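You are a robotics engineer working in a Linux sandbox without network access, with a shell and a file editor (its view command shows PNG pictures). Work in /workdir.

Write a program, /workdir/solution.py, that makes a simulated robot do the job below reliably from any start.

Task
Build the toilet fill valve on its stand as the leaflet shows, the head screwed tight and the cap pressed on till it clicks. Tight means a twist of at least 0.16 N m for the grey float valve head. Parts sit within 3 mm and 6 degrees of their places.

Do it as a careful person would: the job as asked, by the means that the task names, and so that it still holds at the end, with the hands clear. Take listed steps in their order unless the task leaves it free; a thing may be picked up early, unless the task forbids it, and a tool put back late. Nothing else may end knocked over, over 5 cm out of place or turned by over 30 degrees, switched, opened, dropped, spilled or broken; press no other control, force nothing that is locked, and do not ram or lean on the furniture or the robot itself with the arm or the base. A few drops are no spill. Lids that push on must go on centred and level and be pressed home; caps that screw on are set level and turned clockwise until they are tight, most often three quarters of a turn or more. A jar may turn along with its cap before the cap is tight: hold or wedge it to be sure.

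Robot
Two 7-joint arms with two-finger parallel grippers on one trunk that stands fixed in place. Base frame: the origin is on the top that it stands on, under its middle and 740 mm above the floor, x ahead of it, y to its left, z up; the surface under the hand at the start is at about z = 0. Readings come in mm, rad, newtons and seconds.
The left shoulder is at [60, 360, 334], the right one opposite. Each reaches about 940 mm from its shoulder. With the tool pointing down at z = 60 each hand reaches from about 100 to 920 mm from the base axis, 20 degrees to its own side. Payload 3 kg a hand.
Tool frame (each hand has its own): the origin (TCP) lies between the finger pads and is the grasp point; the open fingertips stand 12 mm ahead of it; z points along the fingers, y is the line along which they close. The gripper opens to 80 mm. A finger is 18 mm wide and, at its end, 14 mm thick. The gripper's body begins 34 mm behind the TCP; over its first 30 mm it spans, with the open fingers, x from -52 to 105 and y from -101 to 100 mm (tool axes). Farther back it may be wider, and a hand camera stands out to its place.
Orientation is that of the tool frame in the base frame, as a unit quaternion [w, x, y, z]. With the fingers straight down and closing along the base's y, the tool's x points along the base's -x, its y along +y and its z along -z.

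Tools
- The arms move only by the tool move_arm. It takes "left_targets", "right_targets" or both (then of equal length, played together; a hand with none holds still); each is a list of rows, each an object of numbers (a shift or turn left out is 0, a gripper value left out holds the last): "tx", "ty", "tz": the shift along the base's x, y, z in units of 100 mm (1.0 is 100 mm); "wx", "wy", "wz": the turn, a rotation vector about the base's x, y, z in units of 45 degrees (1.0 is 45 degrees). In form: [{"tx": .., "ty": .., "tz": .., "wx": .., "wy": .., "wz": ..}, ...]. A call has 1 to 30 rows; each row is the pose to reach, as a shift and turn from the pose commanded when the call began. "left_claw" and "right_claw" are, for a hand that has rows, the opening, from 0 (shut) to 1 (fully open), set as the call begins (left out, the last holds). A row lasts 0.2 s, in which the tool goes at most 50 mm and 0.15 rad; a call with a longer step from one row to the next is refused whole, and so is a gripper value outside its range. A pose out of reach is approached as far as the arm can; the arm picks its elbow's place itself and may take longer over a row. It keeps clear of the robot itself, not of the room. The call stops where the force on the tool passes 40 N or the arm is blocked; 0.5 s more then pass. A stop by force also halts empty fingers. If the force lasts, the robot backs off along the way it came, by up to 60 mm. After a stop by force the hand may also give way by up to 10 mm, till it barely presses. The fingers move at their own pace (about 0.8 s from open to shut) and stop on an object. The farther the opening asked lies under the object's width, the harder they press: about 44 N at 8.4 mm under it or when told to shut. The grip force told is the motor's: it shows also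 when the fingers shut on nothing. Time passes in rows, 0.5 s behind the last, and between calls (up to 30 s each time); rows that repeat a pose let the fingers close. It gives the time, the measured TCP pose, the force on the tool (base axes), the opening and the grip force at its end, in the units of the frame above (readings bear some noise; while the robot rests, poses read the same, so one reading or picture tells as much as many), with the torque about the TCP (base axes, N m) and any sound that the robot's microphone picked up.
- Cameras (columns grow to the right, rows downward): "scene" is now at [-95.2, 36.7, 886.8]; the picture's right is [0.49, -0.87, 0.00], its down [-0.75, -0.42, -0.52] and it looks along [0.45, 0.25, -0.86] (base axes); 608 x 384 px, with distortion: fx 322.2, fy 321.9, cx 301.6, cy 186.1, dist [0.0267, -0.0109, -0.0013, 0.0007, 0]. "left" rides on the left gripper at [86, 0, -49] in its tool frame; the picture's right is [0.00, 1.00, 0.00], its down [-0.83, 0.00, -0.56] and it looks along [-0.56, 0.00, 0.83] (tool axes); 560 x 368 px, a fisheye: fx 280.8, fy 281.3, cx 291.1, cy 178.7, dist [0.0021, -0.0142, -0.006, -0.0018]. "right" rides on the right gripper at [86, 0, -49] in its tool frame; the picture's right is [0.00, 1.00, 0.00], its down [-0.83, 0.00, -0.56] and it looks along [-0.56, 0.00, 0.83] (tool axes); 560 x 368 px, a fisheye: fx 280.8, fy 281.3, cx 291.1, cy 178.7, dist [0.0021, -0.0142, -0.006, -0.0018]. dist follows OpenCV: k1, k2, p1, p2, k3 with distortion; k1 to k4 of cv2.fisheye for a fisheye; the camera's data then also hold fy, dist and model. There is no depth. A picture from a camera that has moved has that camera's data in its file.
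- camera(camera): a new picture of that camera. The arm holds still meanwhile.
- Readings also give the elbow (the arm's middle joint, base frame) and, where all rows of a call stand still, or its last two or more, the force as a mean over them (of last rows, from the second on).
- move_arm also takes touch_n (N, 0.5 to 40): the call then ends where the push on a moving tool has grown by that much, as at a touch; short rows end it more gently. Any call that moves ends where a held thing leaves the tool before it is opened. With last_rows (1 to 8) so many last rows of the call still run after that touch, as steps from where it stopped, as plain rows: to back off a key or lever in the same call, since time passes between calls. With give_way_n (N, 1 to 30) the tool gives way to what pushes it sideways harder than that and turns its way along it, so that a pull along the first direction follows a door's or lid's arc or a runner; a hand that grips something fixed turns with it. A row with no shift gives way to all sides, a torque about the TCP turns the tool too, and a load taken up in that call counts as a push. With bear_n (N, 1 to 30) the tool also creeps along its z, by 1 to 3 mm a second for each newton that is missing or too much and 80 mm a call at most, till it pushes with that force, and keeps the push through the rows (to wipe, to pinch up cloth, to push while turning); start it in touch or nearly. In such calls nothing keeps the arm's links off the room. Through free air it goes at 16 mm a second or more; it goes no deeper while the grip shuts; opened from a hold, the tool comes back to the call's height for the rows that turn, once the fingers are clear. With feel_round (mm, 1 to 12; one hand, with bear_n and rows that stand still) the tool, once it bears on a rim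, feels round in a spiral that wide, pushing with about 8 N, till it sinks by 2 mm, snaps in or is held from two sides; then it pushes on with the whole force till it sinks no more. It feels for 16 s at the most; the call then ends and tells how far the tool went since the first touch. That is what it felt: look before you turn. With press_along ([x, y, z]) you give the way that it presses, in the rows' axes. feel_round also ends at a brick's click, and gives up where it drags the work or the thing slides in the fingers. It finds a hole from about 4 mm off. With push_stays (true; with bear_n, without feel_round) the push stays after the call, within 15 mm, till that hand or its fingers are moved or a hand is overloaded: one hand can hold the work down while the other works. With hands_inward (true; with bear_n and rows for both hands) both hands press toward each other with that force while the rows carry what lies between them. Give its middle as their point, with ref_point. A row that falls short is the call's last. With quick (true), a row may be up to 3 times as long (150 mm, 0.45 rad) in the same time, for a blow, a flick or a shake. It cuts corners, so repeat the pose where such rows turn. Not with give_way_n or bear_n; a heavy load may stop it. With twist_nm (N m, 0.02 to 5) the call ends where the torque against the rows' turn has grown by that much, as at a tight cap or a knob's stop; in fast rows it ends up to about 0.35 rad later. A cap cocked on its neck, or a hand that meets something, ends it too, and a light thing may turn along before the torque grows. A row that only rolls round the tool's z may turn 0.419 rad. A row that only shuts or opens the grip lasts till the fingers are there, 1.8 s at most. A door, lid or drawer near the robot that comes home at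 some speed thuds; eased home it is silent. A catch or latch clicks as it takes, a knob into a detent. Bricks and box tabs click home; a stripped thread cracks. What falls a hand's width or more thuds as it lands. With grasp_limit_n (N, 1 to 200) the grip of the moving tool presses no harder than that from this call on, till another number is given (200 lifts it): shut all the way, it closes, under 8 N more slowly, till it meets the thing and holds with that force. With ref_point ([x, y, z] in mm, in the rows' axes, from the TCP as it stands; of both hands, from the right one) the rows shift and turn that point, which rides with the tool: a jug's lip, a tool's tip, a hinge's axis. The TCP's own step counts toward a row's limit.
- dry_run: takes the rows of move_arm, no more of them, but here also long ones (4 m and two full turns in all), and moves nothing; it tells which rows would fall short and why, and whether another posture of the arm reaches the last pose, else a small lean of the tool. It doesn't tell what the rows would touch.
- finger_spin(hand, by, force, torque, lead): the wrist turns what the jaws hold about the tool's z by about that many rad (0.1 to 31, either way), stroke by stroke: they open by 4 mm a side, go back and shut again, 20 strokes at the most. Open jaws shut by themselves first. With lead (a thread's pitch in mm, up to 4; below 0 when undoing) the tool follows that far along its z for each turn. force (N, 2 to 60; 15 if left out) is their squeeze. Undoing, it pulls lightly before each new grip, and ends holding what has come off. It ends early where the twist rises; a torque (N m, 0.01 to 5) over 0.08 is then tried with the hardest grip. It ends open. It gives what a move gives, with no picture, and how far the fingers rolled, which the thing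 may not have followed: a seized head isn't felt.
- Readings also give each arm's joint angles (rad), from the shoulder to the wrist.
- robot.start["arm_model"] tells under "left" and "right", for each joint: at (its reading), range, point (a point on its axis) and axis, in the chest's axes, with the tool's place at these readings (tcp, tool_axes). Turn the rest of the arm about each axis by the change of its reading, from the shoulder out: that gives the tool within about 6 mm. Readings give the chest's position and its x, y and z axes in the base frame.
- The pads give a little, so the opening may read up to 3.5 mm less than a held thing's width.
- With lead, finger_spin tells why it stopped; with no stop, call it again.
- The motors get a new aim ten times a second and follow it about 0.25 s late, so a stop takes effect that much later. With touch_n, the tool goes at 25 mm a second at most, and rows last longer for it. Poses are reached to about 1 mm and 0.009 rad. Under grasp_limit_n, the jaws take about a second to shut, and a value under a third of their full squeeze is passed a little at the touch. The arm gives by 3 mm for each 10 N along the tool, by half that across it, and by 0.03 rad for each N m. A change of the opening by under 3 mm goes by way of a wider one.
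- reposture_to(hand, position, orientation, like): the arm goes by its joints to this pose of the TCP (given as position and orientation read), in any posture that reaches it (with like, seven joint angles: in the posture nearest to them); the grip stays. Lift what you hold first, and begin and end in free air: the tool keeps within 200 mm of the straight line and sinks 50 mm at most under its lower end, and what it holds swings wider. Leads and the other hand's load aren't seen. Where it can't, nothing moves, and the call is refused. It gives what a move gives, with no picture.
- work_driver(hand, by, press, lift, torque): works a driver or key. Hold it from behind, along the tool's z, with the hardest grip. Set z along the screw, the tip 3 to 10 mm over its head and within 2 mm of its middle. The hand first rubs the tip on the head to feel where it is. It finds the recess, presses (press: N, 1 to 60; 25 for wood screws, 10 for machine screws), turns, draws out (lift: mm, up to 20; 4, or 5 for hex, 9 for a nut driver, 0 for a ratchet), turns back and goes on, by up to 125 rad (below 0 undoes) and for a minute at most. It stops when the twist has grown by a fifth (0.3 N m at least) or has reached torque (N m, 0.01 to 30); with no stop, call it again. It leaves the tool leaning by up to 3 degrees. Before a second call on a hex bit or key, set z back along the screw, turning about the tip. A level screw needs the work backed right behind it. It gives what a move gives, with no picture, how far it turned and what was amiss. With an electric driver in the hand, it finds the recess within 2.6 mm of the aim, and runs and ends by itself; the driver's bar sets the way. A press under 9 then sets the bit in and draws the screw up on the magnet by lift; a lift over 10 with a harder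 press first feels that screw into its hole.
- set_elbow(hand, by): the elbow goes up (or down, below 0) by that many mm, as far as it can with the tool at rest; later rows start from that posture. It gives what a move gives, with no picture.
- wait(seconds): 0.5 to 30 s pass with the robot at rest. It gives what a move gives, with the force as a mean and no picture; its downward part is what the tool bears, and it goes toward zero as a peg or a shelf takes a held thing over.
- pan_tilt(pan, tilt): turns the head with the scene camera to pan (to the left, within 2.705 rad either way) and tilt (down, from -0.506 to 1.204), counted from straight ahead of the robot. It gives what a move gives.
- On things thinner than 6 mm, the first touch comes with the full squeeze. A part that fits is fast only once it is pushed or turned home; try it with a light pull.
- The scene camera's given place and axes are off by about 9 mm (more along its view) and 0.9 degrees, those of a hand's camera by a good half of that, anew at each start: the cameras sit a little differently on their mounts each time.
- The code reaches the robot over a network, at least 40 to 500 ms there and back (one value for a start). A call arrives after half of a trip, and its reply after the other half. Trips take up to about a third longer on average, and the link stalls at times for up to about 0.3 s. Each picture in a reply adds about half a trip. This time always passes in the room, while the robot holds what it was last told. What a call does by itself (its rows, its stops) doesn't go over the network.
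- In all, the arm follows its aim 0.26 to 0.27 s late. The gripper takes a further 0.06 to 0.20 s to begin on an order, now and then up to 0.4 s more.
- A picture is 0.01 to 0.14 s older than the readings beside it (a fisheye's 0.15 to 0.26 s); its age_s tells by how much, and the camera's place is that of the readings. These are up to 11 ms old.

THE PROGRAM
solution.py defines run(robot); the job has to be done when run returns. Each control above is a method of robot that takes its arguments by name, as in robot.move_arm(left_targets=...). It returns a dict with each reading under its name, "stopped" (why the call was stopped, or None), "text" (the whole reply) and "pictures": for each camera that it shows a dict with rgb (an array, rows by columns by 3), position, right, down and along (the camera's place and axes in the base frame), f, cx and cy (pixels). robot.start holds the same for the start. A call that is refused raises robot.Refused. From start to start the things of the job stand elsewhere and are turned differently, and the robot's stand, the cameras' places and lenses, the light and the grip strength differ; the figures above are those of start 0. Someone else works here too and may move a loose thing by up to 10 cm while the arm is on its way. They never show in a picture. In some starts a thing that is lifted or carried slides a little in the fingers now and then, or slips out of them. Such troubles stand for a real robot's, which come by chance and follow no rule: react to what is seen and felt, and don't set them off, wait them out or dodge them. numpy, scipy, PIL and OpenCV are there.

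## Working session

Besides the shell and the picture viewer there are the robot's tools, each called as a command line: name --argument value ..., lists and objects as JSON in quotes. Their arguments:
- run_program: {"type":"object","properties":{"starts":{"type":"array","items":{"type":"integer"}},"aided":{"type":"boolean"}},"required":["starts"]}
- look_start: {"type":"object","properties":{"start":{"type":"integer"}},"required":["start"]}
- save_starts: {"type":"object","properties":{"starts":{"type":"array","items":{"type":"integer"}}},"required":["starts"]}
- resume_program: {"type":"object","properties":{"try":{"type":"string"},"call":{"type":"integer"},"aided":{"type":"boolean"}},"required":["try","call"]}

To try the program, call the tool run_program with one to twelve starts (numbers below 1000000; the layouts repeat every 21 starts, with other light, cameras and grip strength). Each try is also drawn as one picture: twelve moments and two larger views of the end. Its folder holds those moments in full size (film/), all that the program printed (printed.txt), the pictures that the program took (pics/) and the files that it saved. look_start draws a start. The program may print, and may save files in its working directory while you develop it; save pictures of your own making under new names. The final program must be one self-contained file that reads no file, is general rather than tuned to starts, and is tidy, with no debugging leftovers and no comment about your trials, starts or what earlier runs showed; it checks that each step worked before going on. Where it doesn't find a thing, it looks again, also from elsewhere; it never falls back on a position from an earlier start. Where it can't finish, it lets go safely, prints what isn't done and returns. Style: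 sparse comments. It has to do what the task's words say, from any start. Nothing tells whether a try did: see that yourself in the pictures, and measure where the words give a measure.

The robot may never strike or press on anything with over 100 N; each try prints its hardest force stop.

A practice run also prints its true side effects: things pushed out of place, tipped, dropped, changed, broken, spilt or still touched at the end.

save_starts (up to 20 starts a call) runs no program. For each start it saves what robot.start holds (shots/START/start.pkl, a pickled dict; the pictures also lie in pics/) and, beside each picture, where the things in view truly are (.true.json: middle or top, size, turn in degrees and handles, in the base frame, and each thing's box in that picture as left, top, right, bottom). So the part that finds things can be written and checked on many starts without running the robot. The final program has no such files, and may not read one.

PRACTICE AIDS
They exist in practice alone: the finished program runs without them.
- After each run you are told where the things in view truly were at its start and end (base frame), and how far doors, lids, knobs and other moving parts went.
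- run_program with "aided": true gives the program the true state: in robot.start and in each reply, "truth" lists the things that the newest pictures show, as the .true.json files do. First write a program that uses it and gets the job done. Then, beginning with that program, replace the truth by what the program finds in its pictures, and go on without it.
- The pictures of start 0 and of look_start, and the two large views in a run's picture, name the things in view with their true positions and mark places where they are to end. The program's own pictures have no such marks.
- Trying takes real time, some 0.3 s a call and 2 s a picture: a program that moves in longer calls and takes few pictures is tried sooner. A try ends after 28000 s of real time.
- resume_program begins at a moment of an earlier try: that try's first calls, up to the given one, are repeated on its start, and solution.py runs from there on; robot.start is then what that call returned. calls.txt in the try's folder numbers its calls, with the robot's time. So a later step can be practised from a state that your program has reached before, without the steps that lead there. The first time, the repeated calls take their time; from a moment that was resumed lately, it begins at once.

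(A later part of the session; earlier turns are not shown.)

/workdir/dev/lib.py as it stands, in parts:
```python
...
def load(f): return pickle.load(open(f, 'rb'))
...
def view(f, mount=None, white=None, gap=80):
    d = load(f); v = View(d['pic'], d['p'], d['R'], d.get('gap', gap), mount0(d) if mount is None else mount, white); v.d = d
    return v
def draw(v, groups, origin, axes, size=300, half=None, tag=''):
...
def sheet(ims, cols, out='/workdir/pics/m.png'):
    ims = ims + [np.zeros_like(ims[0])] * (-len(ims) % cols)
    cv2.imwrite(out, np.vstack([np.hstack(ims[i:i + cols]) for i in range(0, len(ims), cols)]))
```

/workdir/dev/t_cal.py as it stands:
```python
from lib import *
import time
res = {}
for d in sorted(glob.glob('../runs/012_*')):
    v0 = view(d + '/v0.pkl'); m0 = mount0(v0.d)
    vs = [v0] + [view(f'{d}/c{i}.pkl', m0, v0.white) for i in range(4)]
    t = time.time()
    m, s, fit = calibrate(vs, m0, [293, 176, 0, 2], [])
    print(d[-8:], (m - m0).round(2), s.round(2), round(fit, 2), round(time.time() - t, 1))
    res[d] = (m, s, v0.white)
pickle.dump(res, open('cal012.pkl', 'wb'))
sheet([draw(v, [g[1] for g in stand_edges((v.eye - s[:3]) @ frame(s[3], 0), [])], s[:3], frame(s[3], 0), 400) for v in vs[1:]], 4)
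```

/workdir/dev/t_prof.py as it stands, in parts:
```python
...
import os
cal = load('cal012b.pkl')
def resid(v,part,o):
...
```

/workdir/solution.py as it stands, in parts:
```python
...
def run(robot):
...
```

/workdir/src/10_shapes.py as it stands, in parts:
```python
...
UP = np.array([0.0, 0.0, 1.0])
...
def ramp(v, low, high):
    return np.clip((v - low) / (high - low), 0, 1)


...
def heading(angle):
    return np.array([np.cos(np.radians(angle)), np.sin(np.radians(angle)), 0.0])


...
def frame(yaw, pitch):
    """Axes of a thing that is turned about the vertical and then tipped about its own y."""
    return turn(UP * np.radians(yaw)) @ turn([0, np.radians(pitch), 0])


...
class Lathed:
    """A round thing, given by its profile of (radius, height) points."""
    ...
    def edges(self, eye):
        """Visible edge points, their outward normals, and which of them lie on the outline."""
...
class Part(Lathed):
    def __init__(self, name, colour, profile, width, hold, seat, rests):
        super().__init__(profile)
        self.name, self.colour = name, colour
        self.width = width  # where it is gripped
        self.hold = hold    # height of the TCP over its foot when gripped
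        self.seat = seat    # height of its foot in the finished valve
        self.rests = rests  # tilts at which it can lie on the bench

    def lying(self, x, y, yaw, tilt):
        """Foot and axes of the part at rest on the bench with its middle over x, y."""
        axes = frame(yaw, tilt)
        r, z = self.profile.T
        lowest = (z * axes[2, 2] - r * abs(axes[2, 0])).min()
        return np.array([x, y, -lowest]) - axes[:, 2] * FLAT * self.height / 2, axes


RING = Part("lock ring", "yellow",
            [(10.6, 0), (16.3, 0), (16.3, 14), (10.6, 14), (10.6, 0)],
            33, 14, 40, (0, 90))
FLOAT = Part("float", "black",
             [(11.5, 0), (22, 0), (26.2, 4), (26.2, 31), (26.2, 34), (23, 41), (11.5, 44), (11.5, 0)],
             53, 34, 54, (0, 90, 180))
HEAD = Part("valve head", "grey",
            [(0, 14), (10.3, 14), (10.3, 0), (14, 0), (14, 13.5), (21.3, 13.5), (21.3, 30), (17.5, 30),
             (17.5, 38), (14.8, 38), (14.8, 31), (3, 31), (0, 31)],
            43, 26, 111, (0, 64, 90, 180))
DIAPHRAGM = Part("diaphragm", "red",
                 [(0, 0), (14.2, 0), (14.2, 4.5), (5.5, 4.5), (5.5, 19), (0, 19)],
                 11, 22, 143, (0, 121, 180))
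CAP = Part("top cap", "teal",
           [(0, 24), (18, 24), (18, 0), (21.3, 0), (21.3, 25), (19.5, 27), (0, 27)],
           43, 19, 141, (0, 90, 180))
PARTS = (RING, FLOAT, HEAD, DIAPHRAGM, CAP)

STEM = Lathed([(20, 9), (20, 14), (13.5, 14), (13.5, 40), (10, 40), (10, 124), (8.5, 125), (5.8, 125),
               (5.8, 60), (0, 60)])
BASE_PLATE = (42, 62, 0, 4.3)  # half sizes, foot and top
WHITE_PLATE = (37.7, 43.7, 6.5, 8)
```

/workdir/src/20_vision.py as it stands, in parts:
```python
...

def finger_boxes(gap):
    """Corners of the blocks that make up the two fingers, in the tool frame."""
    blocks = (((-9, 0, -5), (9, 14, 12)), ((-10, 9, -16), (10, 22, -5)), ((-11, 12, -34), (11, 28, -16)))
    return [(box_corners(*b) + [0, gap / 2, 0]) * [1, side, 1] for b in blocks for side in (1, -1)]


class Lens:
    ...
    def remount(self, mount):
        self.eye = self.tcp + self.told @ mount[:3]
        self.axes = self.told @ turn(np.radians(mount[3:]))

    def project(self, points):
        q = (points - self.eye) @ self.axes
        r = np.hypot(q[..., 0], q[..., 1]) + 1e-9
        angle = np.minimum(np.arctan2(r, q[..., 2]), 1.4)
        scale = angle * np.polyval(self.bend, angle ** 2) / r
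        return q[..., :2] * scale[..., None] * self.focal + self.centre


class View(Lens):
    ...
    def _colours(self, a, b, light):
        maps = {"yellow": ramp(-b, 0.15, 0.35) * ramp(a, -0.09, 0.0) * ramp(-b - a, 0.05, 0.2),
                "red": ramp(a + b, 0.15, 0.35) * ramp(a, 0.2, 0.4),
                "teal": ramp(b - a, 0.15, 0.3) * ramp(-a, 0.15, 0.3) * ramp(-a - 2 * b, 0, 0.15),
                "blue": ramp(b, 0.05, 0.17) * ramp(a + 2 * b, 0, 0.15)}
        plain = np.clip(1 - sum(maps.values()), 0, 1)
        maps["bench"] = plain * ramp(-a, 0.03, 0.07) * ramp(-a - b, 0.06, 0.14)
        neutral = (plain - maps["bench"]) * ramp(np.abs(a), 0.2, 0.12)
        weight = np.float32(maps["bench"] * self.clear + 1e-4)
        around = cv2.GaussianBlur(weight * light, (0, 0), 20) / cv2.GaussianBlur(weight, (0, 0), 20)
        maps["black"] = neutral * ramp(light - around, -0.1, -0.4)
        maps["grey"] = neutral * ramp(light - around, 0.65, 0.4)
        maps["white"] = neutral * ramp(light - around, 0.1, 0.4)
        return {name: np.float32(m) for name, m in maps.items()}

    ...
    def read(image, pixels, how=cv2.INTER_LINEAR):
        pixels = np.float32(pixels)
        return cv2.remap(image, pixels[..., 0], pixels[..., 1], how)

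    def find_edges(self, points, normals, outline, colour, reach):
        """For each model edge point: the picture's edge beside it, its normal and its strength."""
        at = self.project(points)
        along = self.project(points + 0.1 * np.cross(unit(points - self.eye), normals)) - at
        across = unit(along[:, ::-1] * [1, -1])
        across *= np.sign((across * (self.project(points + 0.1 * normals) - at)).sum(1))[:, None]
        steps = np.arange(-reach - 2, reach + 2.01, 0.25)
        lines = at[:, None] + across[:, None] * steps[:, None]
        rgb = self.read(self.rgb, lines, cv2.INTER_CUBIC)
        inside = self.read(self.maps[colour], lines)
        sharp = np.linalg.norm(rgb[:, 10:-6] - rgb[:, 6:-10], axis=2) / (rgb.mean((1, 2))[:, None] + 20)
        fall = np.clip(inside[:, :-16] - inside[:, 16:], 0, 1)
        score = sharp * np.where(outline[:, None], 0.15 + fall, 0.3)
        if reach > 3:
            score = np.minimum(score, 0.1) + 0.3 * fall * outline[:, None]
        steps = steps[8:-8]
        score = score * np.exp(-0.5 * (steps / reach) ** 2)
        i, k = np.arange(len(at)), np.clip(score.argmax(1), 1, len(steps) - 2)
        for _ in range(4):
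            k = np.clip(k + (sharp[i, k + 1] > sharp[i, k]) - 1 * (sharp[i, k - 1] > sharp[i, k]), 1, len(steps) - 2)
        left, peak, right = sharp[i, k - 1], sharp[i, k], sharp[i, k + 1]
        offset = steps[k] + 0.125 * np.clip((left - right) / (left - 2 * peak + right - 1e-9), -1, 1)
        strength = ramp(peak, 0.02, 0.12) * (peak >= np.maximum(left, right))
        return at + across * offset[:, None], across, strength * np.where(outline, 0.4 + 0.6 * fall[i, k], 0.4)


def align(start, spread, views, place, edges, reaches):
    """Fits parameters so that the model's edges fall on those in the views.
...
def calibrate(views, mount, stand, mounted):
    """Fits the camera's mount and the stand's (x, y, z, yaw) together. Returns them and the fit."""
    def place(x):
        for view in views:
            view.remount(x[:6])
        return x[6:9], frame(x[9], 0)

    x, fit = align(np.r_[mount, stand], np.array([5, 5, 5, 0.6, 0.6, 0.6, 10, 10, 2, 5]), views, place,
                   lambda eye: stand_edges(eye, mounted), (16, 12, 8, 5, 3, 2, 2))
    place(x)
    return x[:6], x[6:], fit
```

```bash
cd /workdir; python3 - <<'E'
s=open('src/10_shapes.py').read()
a=s.index('RING = Part(')
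s=s[:a]+'''RING = Part("lock ring", "yellow",
            [(11.5, 0), (16.4, 0), (16.4, 14), (11.5, 14), (10.3, 12.7), (10.3, 1.3), (11.5, 0)],
            33, 14, 40, (0, 90))
FLOAT = Part("float", "black",
             [(11.2, 0), (22, 0), (26.5, 4), (26.7, 34), (23.8, 42), (11.2, 44.2), (11.2, 0)],
             53, 34, 54, (0, 90, 180))
HEAD = Part("valve head", "grey",
            [(0, 28), (10.3, 28), (10.3, 0), (14, 0), (14, 15), (21.4, 15), (21.4, 30), (18, 30),
             (18, 37.5), (15, 37.5), (15, 32.5), (2.7, 32.5), (0, 32.5)],
            43, 26, 111, (0, 64, 90, 180))
DIAPHRAGM = Part("diaphragm", "red",
                 [(0, 0), (13.7, 0), (14.4, 0.7), (14.4, 4.2), (5.7, 4.5), (5.7, 18), (5, 19), (0, 19)],
                 11, 22, 143.5, (0, 121, 180))
CAP = Part("top cap", "teal",
           [(0, 24), (18.5, 24), (18.5, 0), (21.4, 0), (21.4, 25), (19, 27.3), (0, 27.3)],
           43, 19, 141, (0, 90, 180))
PARTS = (RING, FLOAT, HEAD, DIAPHRAGM, CAP)

STEM = Lathed([(20, 9), (20, 14), (13.5, 14), (13.5, 40), (9.9, 40), (9.9, 123.1), (8.5, 125), (5.8, 125),
               (5.8, 60), (0, 60)])
BASE_PLATE = (42.1, 62.2, 1.9, 2.9)  # half sizes, heights of the near and far edges
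WHITE_PLATE = (37.9, 43.9, 7.2, 7.4)
'''
open('src/10_shapes.py','w').write(s)
E
cd dev; python3 t_cal.py; sed -i "s/cal012b.pkl/cal012.pkl/" t_prof.py; python3 t_prof.py | grep -v '^  '
cat > t_maps.py <<'E'
from lib import *
cal = load('cal012.pkl')
ims=[]
for d in list(cal)[:12:2]:
    m,s,w=cal[d]
    v=view(d+'/v0.pkl',m,w)
    cols={'yellow':(0,255,255),'red':(0,0,255),'teal':(255,255,0),'blue':(255,0,0),'bench':(0,110,0),'black':(160,0,160),'grey':(90,90,90),'white':(120,160,200)}
    im=sum(v.maps[k][...,None]*np.array(c) for k,c in cols.items())*(0.35+0.65*v.clear[...,None])
    ims.append(np.uint8(np.clip(im,0,255))[::-1,::-1].copy())
sheet(ims,3)
E
python3 t_maps.py
```

```text
2_start1 [ 4.15  1.21 -3.82  0.35 -0.25  0.37] [ 2.8795e+02  1.7964e+02 -6.8000e-01 -2.0000e-01] 0.73 0.6
_start11 [-2.94  3.86 -1.4  -0.37 -0.1  -0.35] [2.8786e+02 1.8016e+02 1.3600e+00 1.4000e-01] 0.76 0.9
_start13 [-7.08  2.53 -1.36 -0.31 -0.74  0.27] [ 2.8829e+02  1.8013e+02  1.9000e-01 -6.0000e-02] 0.8 1.0
_start15 [ 0.31  2.71 15.66 -0.21 -0.34  0.23] [ 2.8794e+02  1.8025e+02  5.0000e-02 -1.6000e-01] 0.78 0.7
_start18 [-1.78 -3.14  2.95 -0.52  0.39  0.34] [287.76 179.98  -0.5   -0.3 ] 0.77 0.7
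2_start2 [ 1.77 -8.51 -5.86 -0.37 -0.01 -0.12] [ 2.8796e+02  1.8002e+02 -7.0000e-01 -5.0000e-02] 0.79 0.6
2_start3 [-2.29  0.31 -4.84  0.11 -0.07  0.05] [2.8762e+02 1.7997e+02 3.4000e-01 7.0000e-02] 0.79 0.6
_start30 [-4.    1.9  -0.64  0.02 -0.04 -0.22] [ 2.8821e+02  1.7995e+02 -1.3000e-01 -3.0000e-02] 0.8 0.6
_start37 [ 1.19  1.68  2.7  -0.3  -0.09  0.26] [ 2.8831e+02  1.7992e+02 -4.4000e-01  2.0000e-02] 0.81 0.7
2_start4 [ 2.41  2.54  0.7   0.18  0.7  -0.54] [ 2.8778e+02  1.8006e+02 -2.7000e-01  7.0000e-02] 0.82 0.6
2_start5 [ 8.44  0.44 -2.05 -0.41 -0.12  0.27] [ 2.8773e+02  1.8033e+02  3.5000e-01 -1.0000e-02] 0.8 0.6
2_start7 [ 1.79  1.86 -1.54 -0.56  0.12  0.16] [ 2.8773e+02  1.7971e+02 -4.4000e-01 -2.5000e-01] 0.77 0.6
lock ring 23 [-0.6  -0.54] [0. 0.] 0.49
float 20 [-0.45 -0.4 ] [0.75 0.45] 0.52
valve head 14 [-0.7   0.11] [0.59 0.42] 0.53
diaphragm 16 [0.2  0.08] [0.59 0.18] 0.75
top cap 12 [-0.2 -0.2] [0.3  0.48] 0.78
```

View /workdir/pics/m.png

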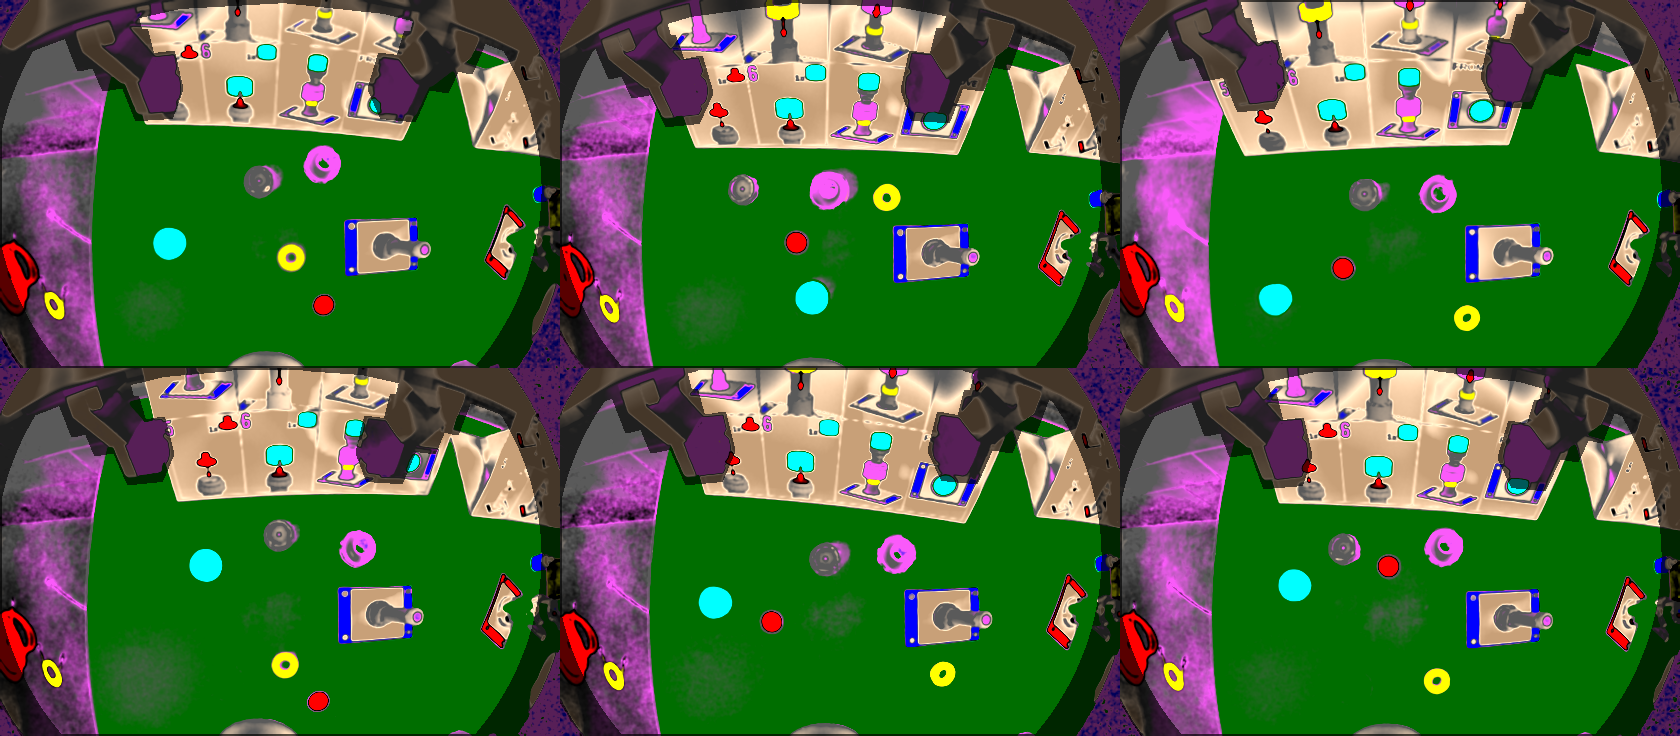

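```bash
cd /workdir; python3 - <<'E'
s=open('src/20_vision.py').read()
s=s.replace('''        maps["bench"] = plain * ramp(-a, 0.03, 0.07) * ramp(-a - b, 0.06, 0.14)
        neutral = (plain - maps["bench"]) * ramp(np.abs(a), 0.2, 0.12)
        weight = np.float32(maps["bench"] * self.clear + 1e-4)
        around = cv2.GaussianBlur(weight * light, (0, 0), 20) / cv2.GaussianBlur(weight, (0, 0), 20)
        maps["black"] = neutral * ramp(light - around, -0.1, -0.4)
        maps["grey"] = neutral * ramp(light - around, 0.65, 0.4)
        maps["white"] = neutral * ramp(light - around, 0.1, 0.4)
''','''        green = plain * ramp(-a, 0.03, 0.07) * ramp(-a - b, 0.06, 0.14)
        weight = np.float32(green * self.clear + 1e-4)
        light = light - cv2.GaussianBlur(weight * light, (0, 0), 20) / cv2.GaussianBlur(weight, (0, 0), 20)
        maps["bench"] = green * ramp(light, -1.3, -1.0)
        neutral = (plain - maps["bench"]) * ramp(np.abs(a), 0.2, 0.12)
        maps["black"] = neutral * ramp(light, -0.1, -0.4)
        maps["grey"] = neutral * ramp(light, 0.75, 0.5)
        maps["white"] = neutral * ramp(light, 0.1, 0.4)
''')
s=s.replace('''        return x[6:9], frame(x[9], 0)

    x, fit = align(np.r_[mount, stand], np.array([5, 5, 5, 0.6, 0.6, 0.6, 10, 10, 2, 5]), views, place,''','''        return np.append(x[6:8], 0), frame(x[8], 0)

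    x, fit = align(np.r_[mount, stand], np.array([5, 5, 5, 0.6, 0.6, 0.6, 10, 10, 5]), views, place,''')
s=s.replace("the stand's (x, y, z, yaw)","the stand's (x, y, yaw)")
s=s.replace('''    def find_edges(self''','''    def from_above(self, image, height):
        """The image laid out over the bench, as if all in it were at that height."""
        return self.read(image * self.clear, self.project(GROUND + UP * height))

    def fill(self, part, foot, axes):
        """How much more of the part's colour lies within its outline than around it."""
        points, normals, outline = part.edges((self.eye - foot) @ axes)
        step = normals * outline[:, None] * np.clip(np.linalg.norm(self.eye - foot) / 100, 1.5, 3)
        inner, outer = (self.project(foot + p @ axes.T)[None] for p in (points - step, (points + step)[outline]))
        means = []
        for pixels in inner, outer:
            clear = self.read(self.clear, pixels)
            means.append((self.read(self.maps[part.outline], pixels) * clear).sum() / max(clear.sum(), 0.3 * clear.size))
        return means[0] - means[1]

    def find_edges(self''')
s=s.replace('''

def finger_boxes''','''CELL = 2.0
GROUND = np.moveaxis(np.mgrid[-60:700:CELL, -160:840:CELL, 0:1][..., 0], 0, 2)


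def finger_boxes''',1)
s+='''

def window_mean(image, window):
    return cv2.filter2D(image, -1, np.float32(window / window.sum()), borderType=cv2.BORDER_CONSTANT)


def find_stand(view):
    """The stand's rough (x, y, yaw), or None."""
    blue, white, bench = (view.from_above(view.maps[c], 5) for c in ("blue", "white", "bench"))
    offsets = np.moveaxis(np.mgrid[-96:97:CELL, -96:97:CELL], 0, 2)
    best = (0.35, None)
    for yaw in range(-90, 90, 6):
        u, v = np.moveaxis(np.abs(offsets @ frame(yaw, 0)[:2, :2]), 2, 0)
        beyond = np.maximum(u - BASE_PLATE[0], v - BASE_PLATE[1])
        score = (window_mean(blue, (beyond < -2) & (v > WHITE_PLATE[1] + 2))
                 * window_mean(white, (u < WHITE_PLATE[0]) & (v < WHITE_PLATE[1]) & (np.hypot(u, v) > 24))
                 * window_mean(bench, (beyond > 3) & (beyond < 12))).clip(0) ** 0.5
        if score.max() > best[0]:
            best = score.max(), np.append(GROUND.reshape(-1, 3)[score.argmax(), :2], yaw)
    return best[1]


def likely_spots(view, part, taken):
    """Places where a patch of the part's colour and size lies on the bench, best first."""
    maps = view.maps
    colour = maps["grey"] * (1 - 0.6 * maps["black"]) if part is HEAD else maps[part.colour]
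    height = 0.6 * part.height * (part is not DIAPHRAGM)
    colour, bench = view.from_above(colour, height), view.from_above(maps["bench"], height)
    distance = np.hypot(*np.mgrid[-50:51:CELL, -50:51:CELL]) - part.radius
    around = (distance > 6) & (distance < 16)
    score = ((window_mean(colour, distance < 0) - window_mean(colour, around))
             * ramp(window_mean(bench, around), 0.15, 0.55))
    score[view.from_above(taken, height) > 0.5] = 0
    spots = []
    while score.max() > 0.2 and len(spots) < 3:
        spots.append(GROUND.reshape(-1, 3)[score.argmax(), :2])
        score[np.linalg.norm(GROUND[..., :2] - spots[-1], axis=2) < 30] = 0
    return spots


def silhouette(view, shapes):
    """Marks the pixels that these (shape, foot, axes) cover."""
    mask = np.zeros(view.clear.shape, np.float32)
    around = np.array([heading(a) for a in range(0, 360, 20)])
    for shape, foot, axes in shapes:
        rings = shape.profile[:, None, :1] * around + shape.profile[:, None, 1:] * UP
        for pair in zip(rings, rings[1:]):
            pixels = view.project(foot + np.vstack(pair) @ axes.T)
            cv2.fillConvexPoly(mask, cv2.convexHull(np.int32(pixels.round())), 1)
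    return mask


def fit_resting(part, view, spot, tilt, yaw=0):
    """Fits the part as it rests on the bench near the spot. Returns a score, its foot and its axes."""
    pixels = view.focal[0] / np.linalg.norm(view.eye - np.append(spot, 0))
    x, fit = align([*spot, yaw], np.array([8, 8, 20 if tilt % 180 else 1e-3]), [view],
                   lambda x: part.lying(*x, tilt), lambda eye: [(part.outline, part.edges(eye))],
                   np.maximum(np.array([7, 4, 2, 1]) * pixels, 2))
    foot, axes = part.lying(*x, tilt)
    return fit * max(view.fill(part, foot, axes), 0), foot, axes
'''
open('src/20_vision.py','w').write(s)
s=open('src/10_shapes.py').read()
s=s.replace('''        self.name, self.colour = name, colour
''','''        self.name, self.colour = name, colour
        self.outline = "grey" if colour == "black" else colour  # gloss makes black look grey
''')
open('src/10_shapes.py','w').write(s)
E
cd dev; sed -i 's/\[293, 176, 0, 2\]/[293, 176, 2]/; /^sheet/d' t_cal.py; python3 t_cal.py
cat > t_det.py <<'E'
from lib import *
import time
np.set_printoptions(suppress=True,precision=2)
cal = load('cal012.pkl')
for d,(m,s,w) in cal.items():
  for nm in ('v0','v1'):
    v=view(f'{d}/{nm}.pkl',None,w); t=time.time()
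    st=find_stand(v); v.remount(m)
    T={t['name'].split()[0]:np.array(t['centre']) for t in v.d['truth']}
    taken=silhouette(v,[(STEM,np.r_[s[:2],0],np.eye(3))])
    o=[]
    for part in PARTS:
        r=[]
        for sp in likely_spots(v,part,taken):
            sc,foot,ax=fit_resting(part,v,sp,0)
            e=np.linalg.norm(foot[:2]-T[part.colour][:2]) if part.colour in T else 999
            r.append(f'{sc:.2f}/{e:.1f}' if e<10 else f'[{sc:.2f}]')
        o.append(' '.join(r) or '-')
    print(d[-7:],nm,st,' | '.join(o),round(time.time()-t,1))
E
python3 t_det.py
```

```text
2_start1 [ 4.16  1.82 -4.21  0.42 -0.26  0.39] [ 2.8798e+02  1.7963e+02 -2.3000e-01] 0.73 0.5
_start11 [-3.02  2.88 -0.44 -0.44 -0.07 -0.44] [2.8785e+02 1.8020e+02 2.4000e-01] 0.75 0.5
_start13 [-7.09  2.34 -1.23 -0.34 -0.73  0.27] [ 2.8827e+02  1.8013e+02 -6.0000e-02] 0.79 0.9
_start15 [ 0.29  2.67 15.7  -0.22 -0.34  0.23] [ 2.8793e+02  1.8025e+02 -1.6000e-01] 0.76 0.8
_start18 [-1.75 -2.72  2.63 -0.47  0.38  0.36] [287.76 179.98  -0.31] 0.76 0.8
2_start2 [ 1.81 -7.91 -6.34 -0.31 -0.03 -0.08] [ 2.8798e+02  1.8001e+02 -8.0000e-02] 0.77 0.6
2_start3 [-2.31 -0.   -4.64  0.07 -0.06  0.04] [2.8762e+02 1.7997e+02 8.0000e-02] 0.78 0.6
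_start30 [-4.    1.99 -0.71  0.03 -0.05 -0.21] [ 2.8821e+02  1.7995e+02 -5.0000e-02] 0.79 0.7
_start37 [ 1.21  2.06  2.42 -0.26 -0.1   0.27] [288.33 179.92   0.  ] 0.79 0.7
2_start4 [ 2.42  2.76  0.52  0.2   0.69 -0.53] [2.8778e+02 1.8006e+02 6.0000e-02] 0.81 0.7
2_start5 [ 8.43  0.13 -1.83 -0.44 -0.11  0.26] [ 2.8771e+02  1.8034e+02 -1.0000e-02] 0.78 0.6
2_start7 [ 1.8   2.24 -1.8  -0.52  0.11  0.17] [ 2.8773e+02  1.7970e+02 -2.7000e-01] 0.76 0.7
_start1 v0 [292. 178.   0.] 0.53/1.5 | 0.36/1.9 | 0.30/4.1 [0.11] [0.05] | 0.76/0.9 [0.09] [0.07] | 0.74/2.2 5.2
_start1 v1 [294. 182.   0.] 0.41/0.6 [0.11] [0.07] | 0.36/0.6 [0.02] | 0.54/1.4 [0.13] [0.04] | 0.80/0.4 | 0.77/0.9 4.8
start11 v0 [280. 184.   0.] 0.40/1.8 | 0.37/1.8 | 0.50/1.6 [0.15] [0.05] | 0.78/0.8 [0.13] [0.09] | 0.76/1.8 4.6
start11 v1 [282. 184.   0.] 0.47/1.6 [0.03] | 0.36/1.5 | 0.38/2.3 [0.14] [0.06] | 0.79/3.0 | 0.73/2.2 4.9
start13 v0 [286. 192.   0.] 0.45/0.2 | 0.21/0.6 | 0.57/0.4 [0.13] [0.07] | 0.83/0.7 [0.13] [0.05] | 0.82/0.6 5.2
start13 v1 [280. 190.   0.] 0.68/0.3 [0.06] [0.10] | 0.37/0.7 | 0.34/1.3 [0.13] [0.09] | 0.82/0.9 [0.14] | 0.83/1.3 5.3
start15 v0 [282. 176.   0.] 0.47/0.5 | 0.34/0.6 | 0.34/0.8 [0.11] [0.07] | 0.78/0.1 [0.15] [0.11] | 0.81/0.8 4.9
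start15 v1 [282. 172.   0.] 0.57/2.2 [0.10] | 0.52/1.0 [0.00] | 0.43/1.0 [0.11] [0.06] | 0.79/2.2 | 0.74/2.5 5.1
start18 v0 [288. 176.   0.] 0.68/0.6 | 0.29/1.1 | 0.45/1.4 [0.14] [0.07] | 0.77/1.4 [0.08] [0.09] | 0.74/2.4 5.1
start18 v1 [288. 176.   0.] 0.61/1.8 [0.05] [0.08] | 0.35/1.3 [0.00] | 0.42/0.3 [0.17] [0.08] | 0.74/1.2 | 0.77/1.8 4.5
_start2 v0 [294. 180.   0.] 0.67/0.3 | 0.26/1.2 | 0.49/0.8 [0.10] [0.08] | 0.72/1.1 [0.04] [0.13] | 0.72/1.2 4.9
_start2 v1 [294. 184.   0.] [0.11] [0.00] [0.06] | 0.50/0.9 [0.03] [0.00] | 0.35/0.2 [0.15] [0.03] | 0.79/1.4 | 0.87/1.1 5.3
_start3 v0 [290. 184.   0.] 0.56/0.7 | 0.39/0.9 | 0.38/3.0 [0.14] [0.15] | 0.76/0.9 [0.13] [0.09] | 0.63/0.9 5.0
_start3 v1 [288. 186.   0.] 0.61/0.9 | 0.53/1.0 | 0.64/0.3 [0.17] [0.09] | 0.77/0.3 | 0.73/0.4 4.9
start30 v0 [286. 184.   0.] 0.53/0.6 | 0.41/1.2 | 0.40/0.2 [0.12] [0.06] | 0.79/1.6 [0.11] [0.08] | 0.75/1.0 5.0
start30 v1 [284. 184.   0.] 0.60/0.4 [0.07] [0.01] | 0.44/1.0 | 0.60/0.6 [0.14] [0.03] | 0.84/1.1 | 0.65/0.8 4.8
start37 v0 [284. 178.   0.] 0.57/0.8 | 0.42/0.9 | 0.28/2.5 [0.11] [0.06] | 0.77/1.3 [0.16] [0.11] | 0.80/1.1 4.9
start37 v1 [286. 176.   0.] [0.04] [0.10] [0.00] | 0.43/0.6 | 0.61/0.5 [0.14] [0.07] | 0.73/1.0 | 0.79/1.3 5.0
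_start4 v0 [284. 172.   0.] 0.62/0.4 | 0.39/0.4 | 0.51/0.6 [0.13] [0.07] | 0.82/0.1 [0.14] [0.04] | 0.78/1.0 4.9
_start4 v1 [286. 174.   0.] 0.64/0.3 [0.07] | 0.46/0.5 | 0.32/0.8 [0.14] [0.09] | 0.81/0.6 | 0.81/0.5 4.9
_start5 v0 [286. 172.   0.] 0.62/0.9 | 0.47/0.9 | 0.47/0.7 [0.12] [0.07] | 0.82/0.5 [0.12] [0.05] | 0.80/0.4 4.6
_start5 v1 [290. 172.   0.] 0.66/1.1 [0.05] [0.09] | 0.47/0.0 [0.03] [0.01] | 0.28/0.5 [0.11] [0.14] | 0.81/0.8 | 0.72/0.3 4.7
_start7 v0 [282. 178.   0.] 0.57/0.6 | 0.48/1.1 [0.00] | 0.30/2.2 [0.12] [0.12] | 0.79/1.2 [0.12] [0.07] | 0.84/1.3 4.7
_start7 v1 [284. 174.   0.] 0.57/0.9 [0.11] [0.02] | 0.57/1.6 [0.03] [0.02] | 0.47/1.2 [0.09] [0.15] | 0.79/1.0 | 0.86/0.5 4.7
```

```bash
cd /workdir/dev; cat > t_det2.py <<'E'
from lib import *
import time, cProfile, pstats
np.set_printoptions(suppress=True,precision=2)
cal = load('cal012.pkl')
good={p.name:[] for p in PARTS}; bad={p.name:[] for p in PARTS}
ims=[]
def main():
 for d,(m,s,w) in cal.items():
  for nm in ('v0',):
    v=view(f'{d}/{nm}.pkl',m,w)
    T={t['name'].split()[0]:np.array(t['centre']) for t in v.d['truth']}
    taken=silhouette(v,[(STEM,np.r_[s[:2],0],np.eye(3))])
    for part in PARTS:
        for sp in likely_spots(v,part,taken):
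            sc,foot,ax=fit_resting(part,v,sp,0); fl=v.fill(part,foot,ax)
            e=np.linalg.norm(foot[:2]-T[part.colour][:2]) if part.colour in T else 999
            (good if e<10 else bad)[part.name].append(f'{sc/max(fl,1e-3):.2f}*{fl:.2f}'+('' if e<10 else f'@{foot[0]:.0f},{foot[1]:.0f}'))
            if e<10 and part in (FLOAT,HEAD): ims.append(draw(v,[part.edges(v.eye-foot)],foot,ax,160,tag=f'{sc:.2f}'))
cProfile.run('main()','prof'); pstats.Stats('prof').sort_stats('tottime').print_stats(6)
for p in PARTS: print(p.name,*good[p.name],'\n  bad',*bad[p.name][:12])
sheet(ims,8)
E
python3 t_det2.py | grep -v '^$'
```

```text
Mon Dec 21 18:09:35 2026    prof
         2045647 function calls (2043135 primitive calls) in 22.930 seconds
   Ordered by: internal time
   List reduced from 311 to 6 due to restriction <6>
   ncalls  tottime  percall  cumtime  percall filename:lineno(function)
      180    8.686    0.048    8.686    0.048 {filter2D}
    12625    3.377    0.000    4.288    0.000 src:179(project)
    21032    0.781    0.000    0.781    0.000 {Rodrigues}
     2384    0.710    0.000    0.710    0.000 {remap}
    49767    0.640    0.000    0.640    0.000 {method 'reduce' of 'numpy.ufunc' objects}
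lock ring 0.68*0.78 0.61*0.66 0.63*0.71 0.63*0.74 0.75*0.90 0.81*0.83 0.69*0.81 0.68*0.78 0.71*0.80 0.74*0.83 0.75*0.84 0.74*0.76 
  bad
float 0.57*0.63 0.61*0.60 0.54*0.39 0.59*0.57 0.59*0.49 0.57*0.45 0.62*0.62 0.67*0.62 0.66*0.64 0.61*0.64 0.68*0.68 0.69*0.71 
  bad 0.12*0.02@422,192
valve head 0.42*0.71 0.52*0.97 0.58*0.98 0.47*0.73 0.51*0.88 0.51*0.97 0.42*0.91 0.45*0.89 0.42*0.66 0.51*0.99 0.47*1.00 0.49*0.62 
  bad 0.26*0.41@244,-96 0.18*0.29@460,-26 0.34*0.44@246,-93 0.18*0.28@463,-30 0.33*0.39@246,-93 0.22*0.31@464,-26 0.29*0.38@244,-94 0.21*0.32@463,-32 0.27*0.52@370,283 0.23*0.28@244,-94 0.30*0.33@246,-94 0.27*0.31@463,-31
diaphragm 0.80*0.95 0.82*0.95 0.83*1.00 0.82*0.96 0.84*0.92 0.76*0.95 0.81*0.94 0.86*0.92 0.83*0.93 0.86*0.96 0.86*0.96 0.85*0.93 
  bad 0.38*0.24@243,-57 0.24*0.29@211,-93 0.42*0.30@244,-57 0.30*0.32@211,-93 0.38*0.36@244,-57 0.29*0.18@211,-104 0.41*0.35@244,-57 0.31*0.34@211,-91 0.23*0.33@210,-93 0.36*0.26@242,-57 0.26*0.16@211,-105 0.41*0.33@244,-57
top cap 0.74*0.99 0.76*0.99 0.82*1.00 0.82*1.00 0.75*0.99 0.73*1.00 0.64*0.98 0.76*0.99 0.81*0.99 0.78*1.00 0.81*0.99 0.84*1.00 
  bad
```

View /workdir/pics/m.png

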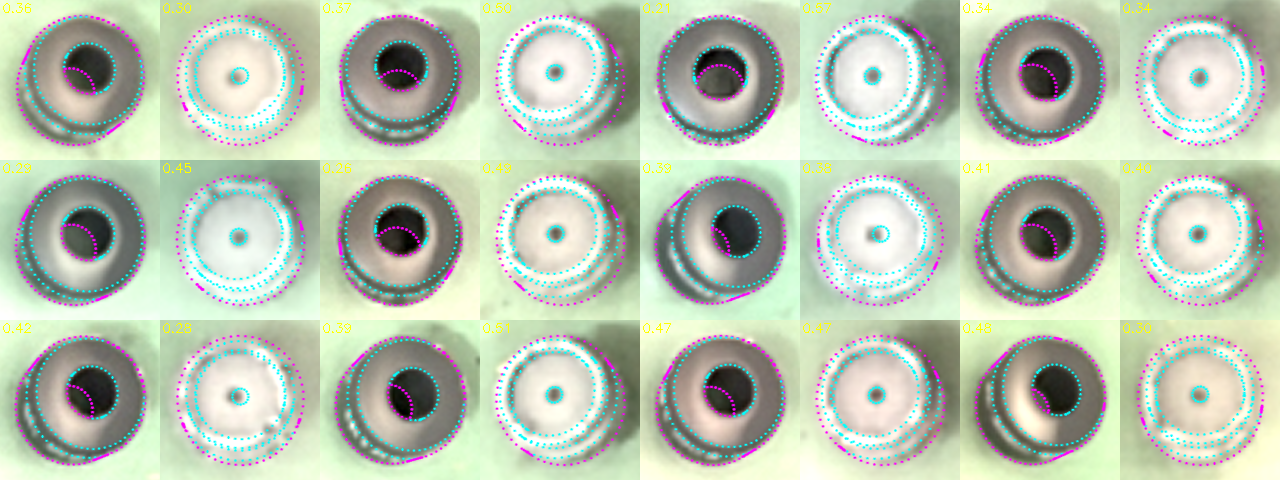

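```bash
cd /workdir; sed -n '/^def run/,$p' runs/011_start0/solution.py; cut -c1-230 runs/011_start0/printed.txt | head -30; sed -n '/^def run/,$p' runs/010_start0/solution.py; python3 - <<'E'
import pickle
s=pickle.load(open('shots/0/start.pkl','rb'))
print(s.keys()); print(s['arm_model']['left'])
E
```

```text
def run(robot):
    a = Arm(robot); b = Arm(robot, 'right')
    b.go([380, -250, 350], tool(0, 0))
    a.go([400, 330, 300], tool(0, 0))
    P = [(158,271), (192,304), (175,280), (217,379), (202, 311), (184, 255), (195, 240), (170, 400), (120, 220)]
    for p in P:
        u = np.array(p) - [60, 360]; r = np.linalg.norm(u); u = u/r
        be = np.degrees(np.arctan2(u[1], u[0]))
        for dy, pitch in [(35, -35), (-35, -35), (35, -45), (-35, -45), (0, -48), (-179, 26)]:
            R = tool(be+dy, pitch); g = np.array([p[0], p[1], 17]); pre = g - R.apply([0,0,70])
            gate = np.array([60, 360, 220]) + np.append(u, 0)*max(r, 300)
            print('L', p, dy*100+(abs(pitch) if dy >= 0 else -abs(pitch)), dry(a, [(gate, be+dy/2, 0), (gate, be+dy, pitch), (pre, be+dy, pitch), (g, be+dy, pitch)])['text'].replace('\n', ' | '))
    for q1 in (-2.3, -2.8):
        q = [q1, 0.0, 0, 1.9, 0, 1.24, 0]
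        p, R = fk(robot.start['arm_model']['left'], q); x = R.as_quat()
        a.r = robot.reposture_to(hand='left', position=p.tolist(), orientation=[x[3], x[0], x[1], x[2]], like=q); a.show()
        print('park', a.r['left_joint angles'])
        b.go([300, 50, 300], tool(90, 0)); b.show()
        for p in P + [(232, 364), (250, 359), (227, 320)]:
            u = np.array(p) - [60, 360]; r = np.linalg.norm(u); u = u/r
            be = np.degrees(np.arctan2(-u[1], -u[0])) % 360
            for yaw, pitch in [(be, 0), (be, 10), (be, 20), (be-30, 0), (be-30, 15)]:
                R = tool(yaw, pitch); g = np.array([p[0], p[1], 14]); pre = g - R.apply([0,0,70])
                gate = pre*[1, 1, 0] + [0, 0, 170]
                print('R', p, int(yaw-be+pitch), dry(b, [(gate, yaw, pitch), (pre, yaw, pitch), (g, yaw, pitch)])['text'].replace('\n', ' | '))
    print('end')
L (158, 271) 3535 left hand would fall short: row 4 (row 4: the arm would meet the robot's body; short by 44.0 mm and 0.0 rad; no clear posture reaches the last pose from here; it does with the tool turned by [0.035, 0.262, 0.0] r
L (158, 271) -3535 left hand would fall short: row 4 (row 4: the arm would meet the robot's body; short by 44.0 mm and 0.0 rad; no clear posture reaches the last pose from here; it does with the tool turned by [0.14, 0.192, 0.105]
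L (158, 271) 3545 left hand would fall short: row 4 (row 4: the arm would meet the robot's body; short by 13.0 mm and 0.0 rad; no clear posture reaches the last pose from here; it does with the tool turned by [-0.105, 0.192, 0.122
L (158, 271) -3545 left hand would fall short: row 4 (row 4: the arm would meet the robot's body; short by 13.0 mm and 0.0 rad; no clear posture reaches the last pose from here; it does with the tool turned by [-0.035, 0.175, 0.19
L (158, 271) 48 every row is in reach
L (158, 271) -17926 left hand would fall short: row 2, 3, 4 (row 2: the arm would meet the robot's body; short by 0.0 mm and 0.314 rad; no clear posture reaches the last pose from here; it does with the tool turned by [0.0, 0.244,
L (192, 304) 3535 left hand would fall short: row 4 (row 4: the arm would meet the robot's body; short by 19.0 mm and 0.0 rad; no clear posture reaches the last pose from here; it does with the tool turned by [-0.052, 0.262, 0.0] 
L (192, 304) -3535 left hand would fall short: row 4 (row 4: the arm would meet the robot's body; short by 15.0 mm and 0.0 rad; no clear posture reaches the last pose from here; it does with the tool turned by [-0.122, 0.175, 0.15
L (192, 304) 3545 every row is in reach
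L (192, 304) -3545 every row is in reach
L (192, 304) 48 every row is in reach
L (192, 304) -17926 left hand would fall short: row 2, 3, 4 (row 2: the arm would meet the robot's body; short by 0.0 mm and 0.384 rad; another posture of the arm reaches the last pose)
L (175, 280) 3535 left hand would fall short: row 4 (row 4: the arm would meet the robot's body; short by 26.0 mm and 0.0 rad; no clear posture reaches the last pose from here; it does with the tool turned by [0.0, 0.262, 0.0] rad
L (175, 280) -3535 left hand would fall short: row 4 (row 4: the arm would meet the robot's body; short by 26.0 mm and 0.0 rad; no clear posture reaches the last pose from here; it does with the tool turned by [-0.07, 0.209, 0.157
L (175, 280) 3545 every row is in reach
L (175, 280) -3545 every row is in reach
L (175, 280) 48 every row is in reach
L (175, 280) -17926 left hand would fall short: row 2, 3, 4 (row 2: the arm would meet the robot's body; short by 0.0 mm and 0.279 rad; another posture of the arm reaches the last pose)
L (217, 379) 3535 every row is in reach
L (217, 379) -3535 every row is in reach
L (217, 379) 3545 every row is in reach
L (217, 379) -3545 every row is in reach
L (217, 379) 48 every row is in reach
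L (217, 379) -17926 left hand would fall short: row 4 (row 4: joint 4, 7 at its end (1 is at the shoulder); short by 47.0 mm and 0.0 rad; another posture of the arm reaches the last pose)
L (202, 311) 3535 every row is in reach
L (202, 311) -3535 every row is in reach
L (202, 311) 3545 every row is in reach
L (202, 311) -3545 every row is in reach
L (202, 311) 48 every row is in reach
L (202, 311) -17926 left hand would fall short: row 2, 3, 4 (row 2: the arm would meet the robot's body; short by 0.0 mm and 0.384 rad; another posture of the arm reaches the last pose)
def run(robot):
    a = Arm(robot)
    S = np.array([288.1, 180.1, 0])
    Z = np.zeros(3)
    a.go(claw=0.8, hold=3)
    a.go(S + [0, 0, 175], tool(-90)); a.pic('head0')
    a.go(S + [0, 0, 200], tool(0)); a.pic('head1')
    a.go(S + [0, 0, 220], tool(0, -20)); a.pic('head2')
    c = np.array([232, 364, 0]); G = tool(0, -30)
    a.go(c + [100, 0, 200], G, claw=0.4)
    a.go(c + [0, 0, 21.5] - G.apply([0, 0, 45]), G)
    a.go(c + [0, 0, 21.5], G, step=10); a.go(claw=0, grasp_limit_n=20); short(a, 'red'); off = a.p - c; off[1] = 0
    a.go(c + [30, 0, 40], G)
    c = np.array([350, 340, 0])
    a.go(c + off + [0, 0, 10], G); a.go(c + off + [0, 0, -2], G, step=3, touch_n=3); short(a, 'staged'); c = (a.p - off)*[1, 1, 0]
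    a.go(claw=0.4, hold=3); a.go(c + [0, 0, 70], G); G = tool(0)
    a.go(c + [0, 0, 60], G); a.pic('red_pre')
    a.go(c + [0, 0, 22], G, step=10); a.go(claw=0, grasp_limit_n=20); short(a, 'red'); off = a.p - c; off[1] = 0
    a.go(c + [0, 0, 200], G); a.pic('red_up')
    a.go(S + [0, 0, 200], G); a.go(S + off + [0, 0, 154], G); short(a, 'over'); a.pic('red_over')
    a.go(S + off + [0, 0, 138], G, step=1.5, touch_n=3); short(a, 'in'); a.pic('red_in')
    a.go(claw=0.3, hold=3); short(a, 'open'); a.pic('red_out')
    a.go(S + [0, 0, 200], G); a.pic('red_done')
    c = np.array([396, 496, 0])
    a.go(c + [0, 0, 220], G, claw=0.8); a.go(c + [0, 0, 60], G); a.go(c + [0, 0, 19], G, step=10)
    a.go(claw=0, grasp_limit_n=200, hold=4); short(a, 'cap'); off = a.p - c; off[1] = 0
    a.go(c + [0, 0, 220], G); a.go(S + [0, 0, 220], G); a.go(S + off + [0, 0, 166], G); a.pic('cap_over'); short(a, 'over')
    a.go(S + off + [0, 0, 135], G, step=1.5, touch_n=4); short(a, 'touch'); a.pic('cap_in')
    for k in range(14):
        a.rows([(np.array([0, 0, -0.8]), Z)]*3); short(a, 'press')
        if a.r['left_wrist_force'][2] > 30: break
    a.pic('cap_pressed')
    a.go(claw=0.8, hold=3); short(a, 'open')
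    a.go(S + [0, 0, 220], G); a.pic('cap_done')
dict_keys(['stopped', 'text', 'time', 'left_position', 'left_orientation', 'left_wrist_force', 'left_wrist_torque', 'left_finger_gap', 'left_gripper_force', 'left_joint angles', 'left_elbow', 'right_position', 'right_orientation', 'right_wrist_force', 'right_wrist_torque', 'right_finger_gap', 'right_gripper_force', 'right_joint angles', 'right_elbow', 'chest position', 'chest axes', 'head pan, tilt', 'pictures', 'arm_model'])
{'at': [0.048, -0.87319, -0.4407, 2.80701, -0.36111, 1.18194, -0.10385], 'range': [[-2.86234, 2.86234], [-1.72788, 1.72788], [-2.86234, 2.86234], [0.10472, 3.03687], [-2.86234, 2.86234], [-0.57596, 3.12414], [-3.64774, 2.07694]], 'point': [[60.0, 360.0, 0.0], [60.0, 360.0, 0.0], [-181.9, 371.6, 203.0], [-132.3, 404.5, 260.2], [247.2, 473.3, 186.0], [247.2, 473.3, 186.0], [334.7, 482.5, 79.0]], 'axis': [[0.0, 0.0, -1.0], [0.0481, 0.9988, 0.0], [0.7655, -0.0368, -0.6423], [-0.2302, 0.9166, -0.3269], [-0.9204, -0.0959, 0.3791], [-0.1037, 0.9946, 0.0], [0.0001, 0.0, 1.0]], 'slides': [False, False, False, False, False, False, False], 'tcp': [334.7, 482.5, -21.0], 'tool_axes': [[-1.0, 0.0, 0.0001], [0.0, 1.0, 0.0], [-0.0001, 0.0, -1.0]]}
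```

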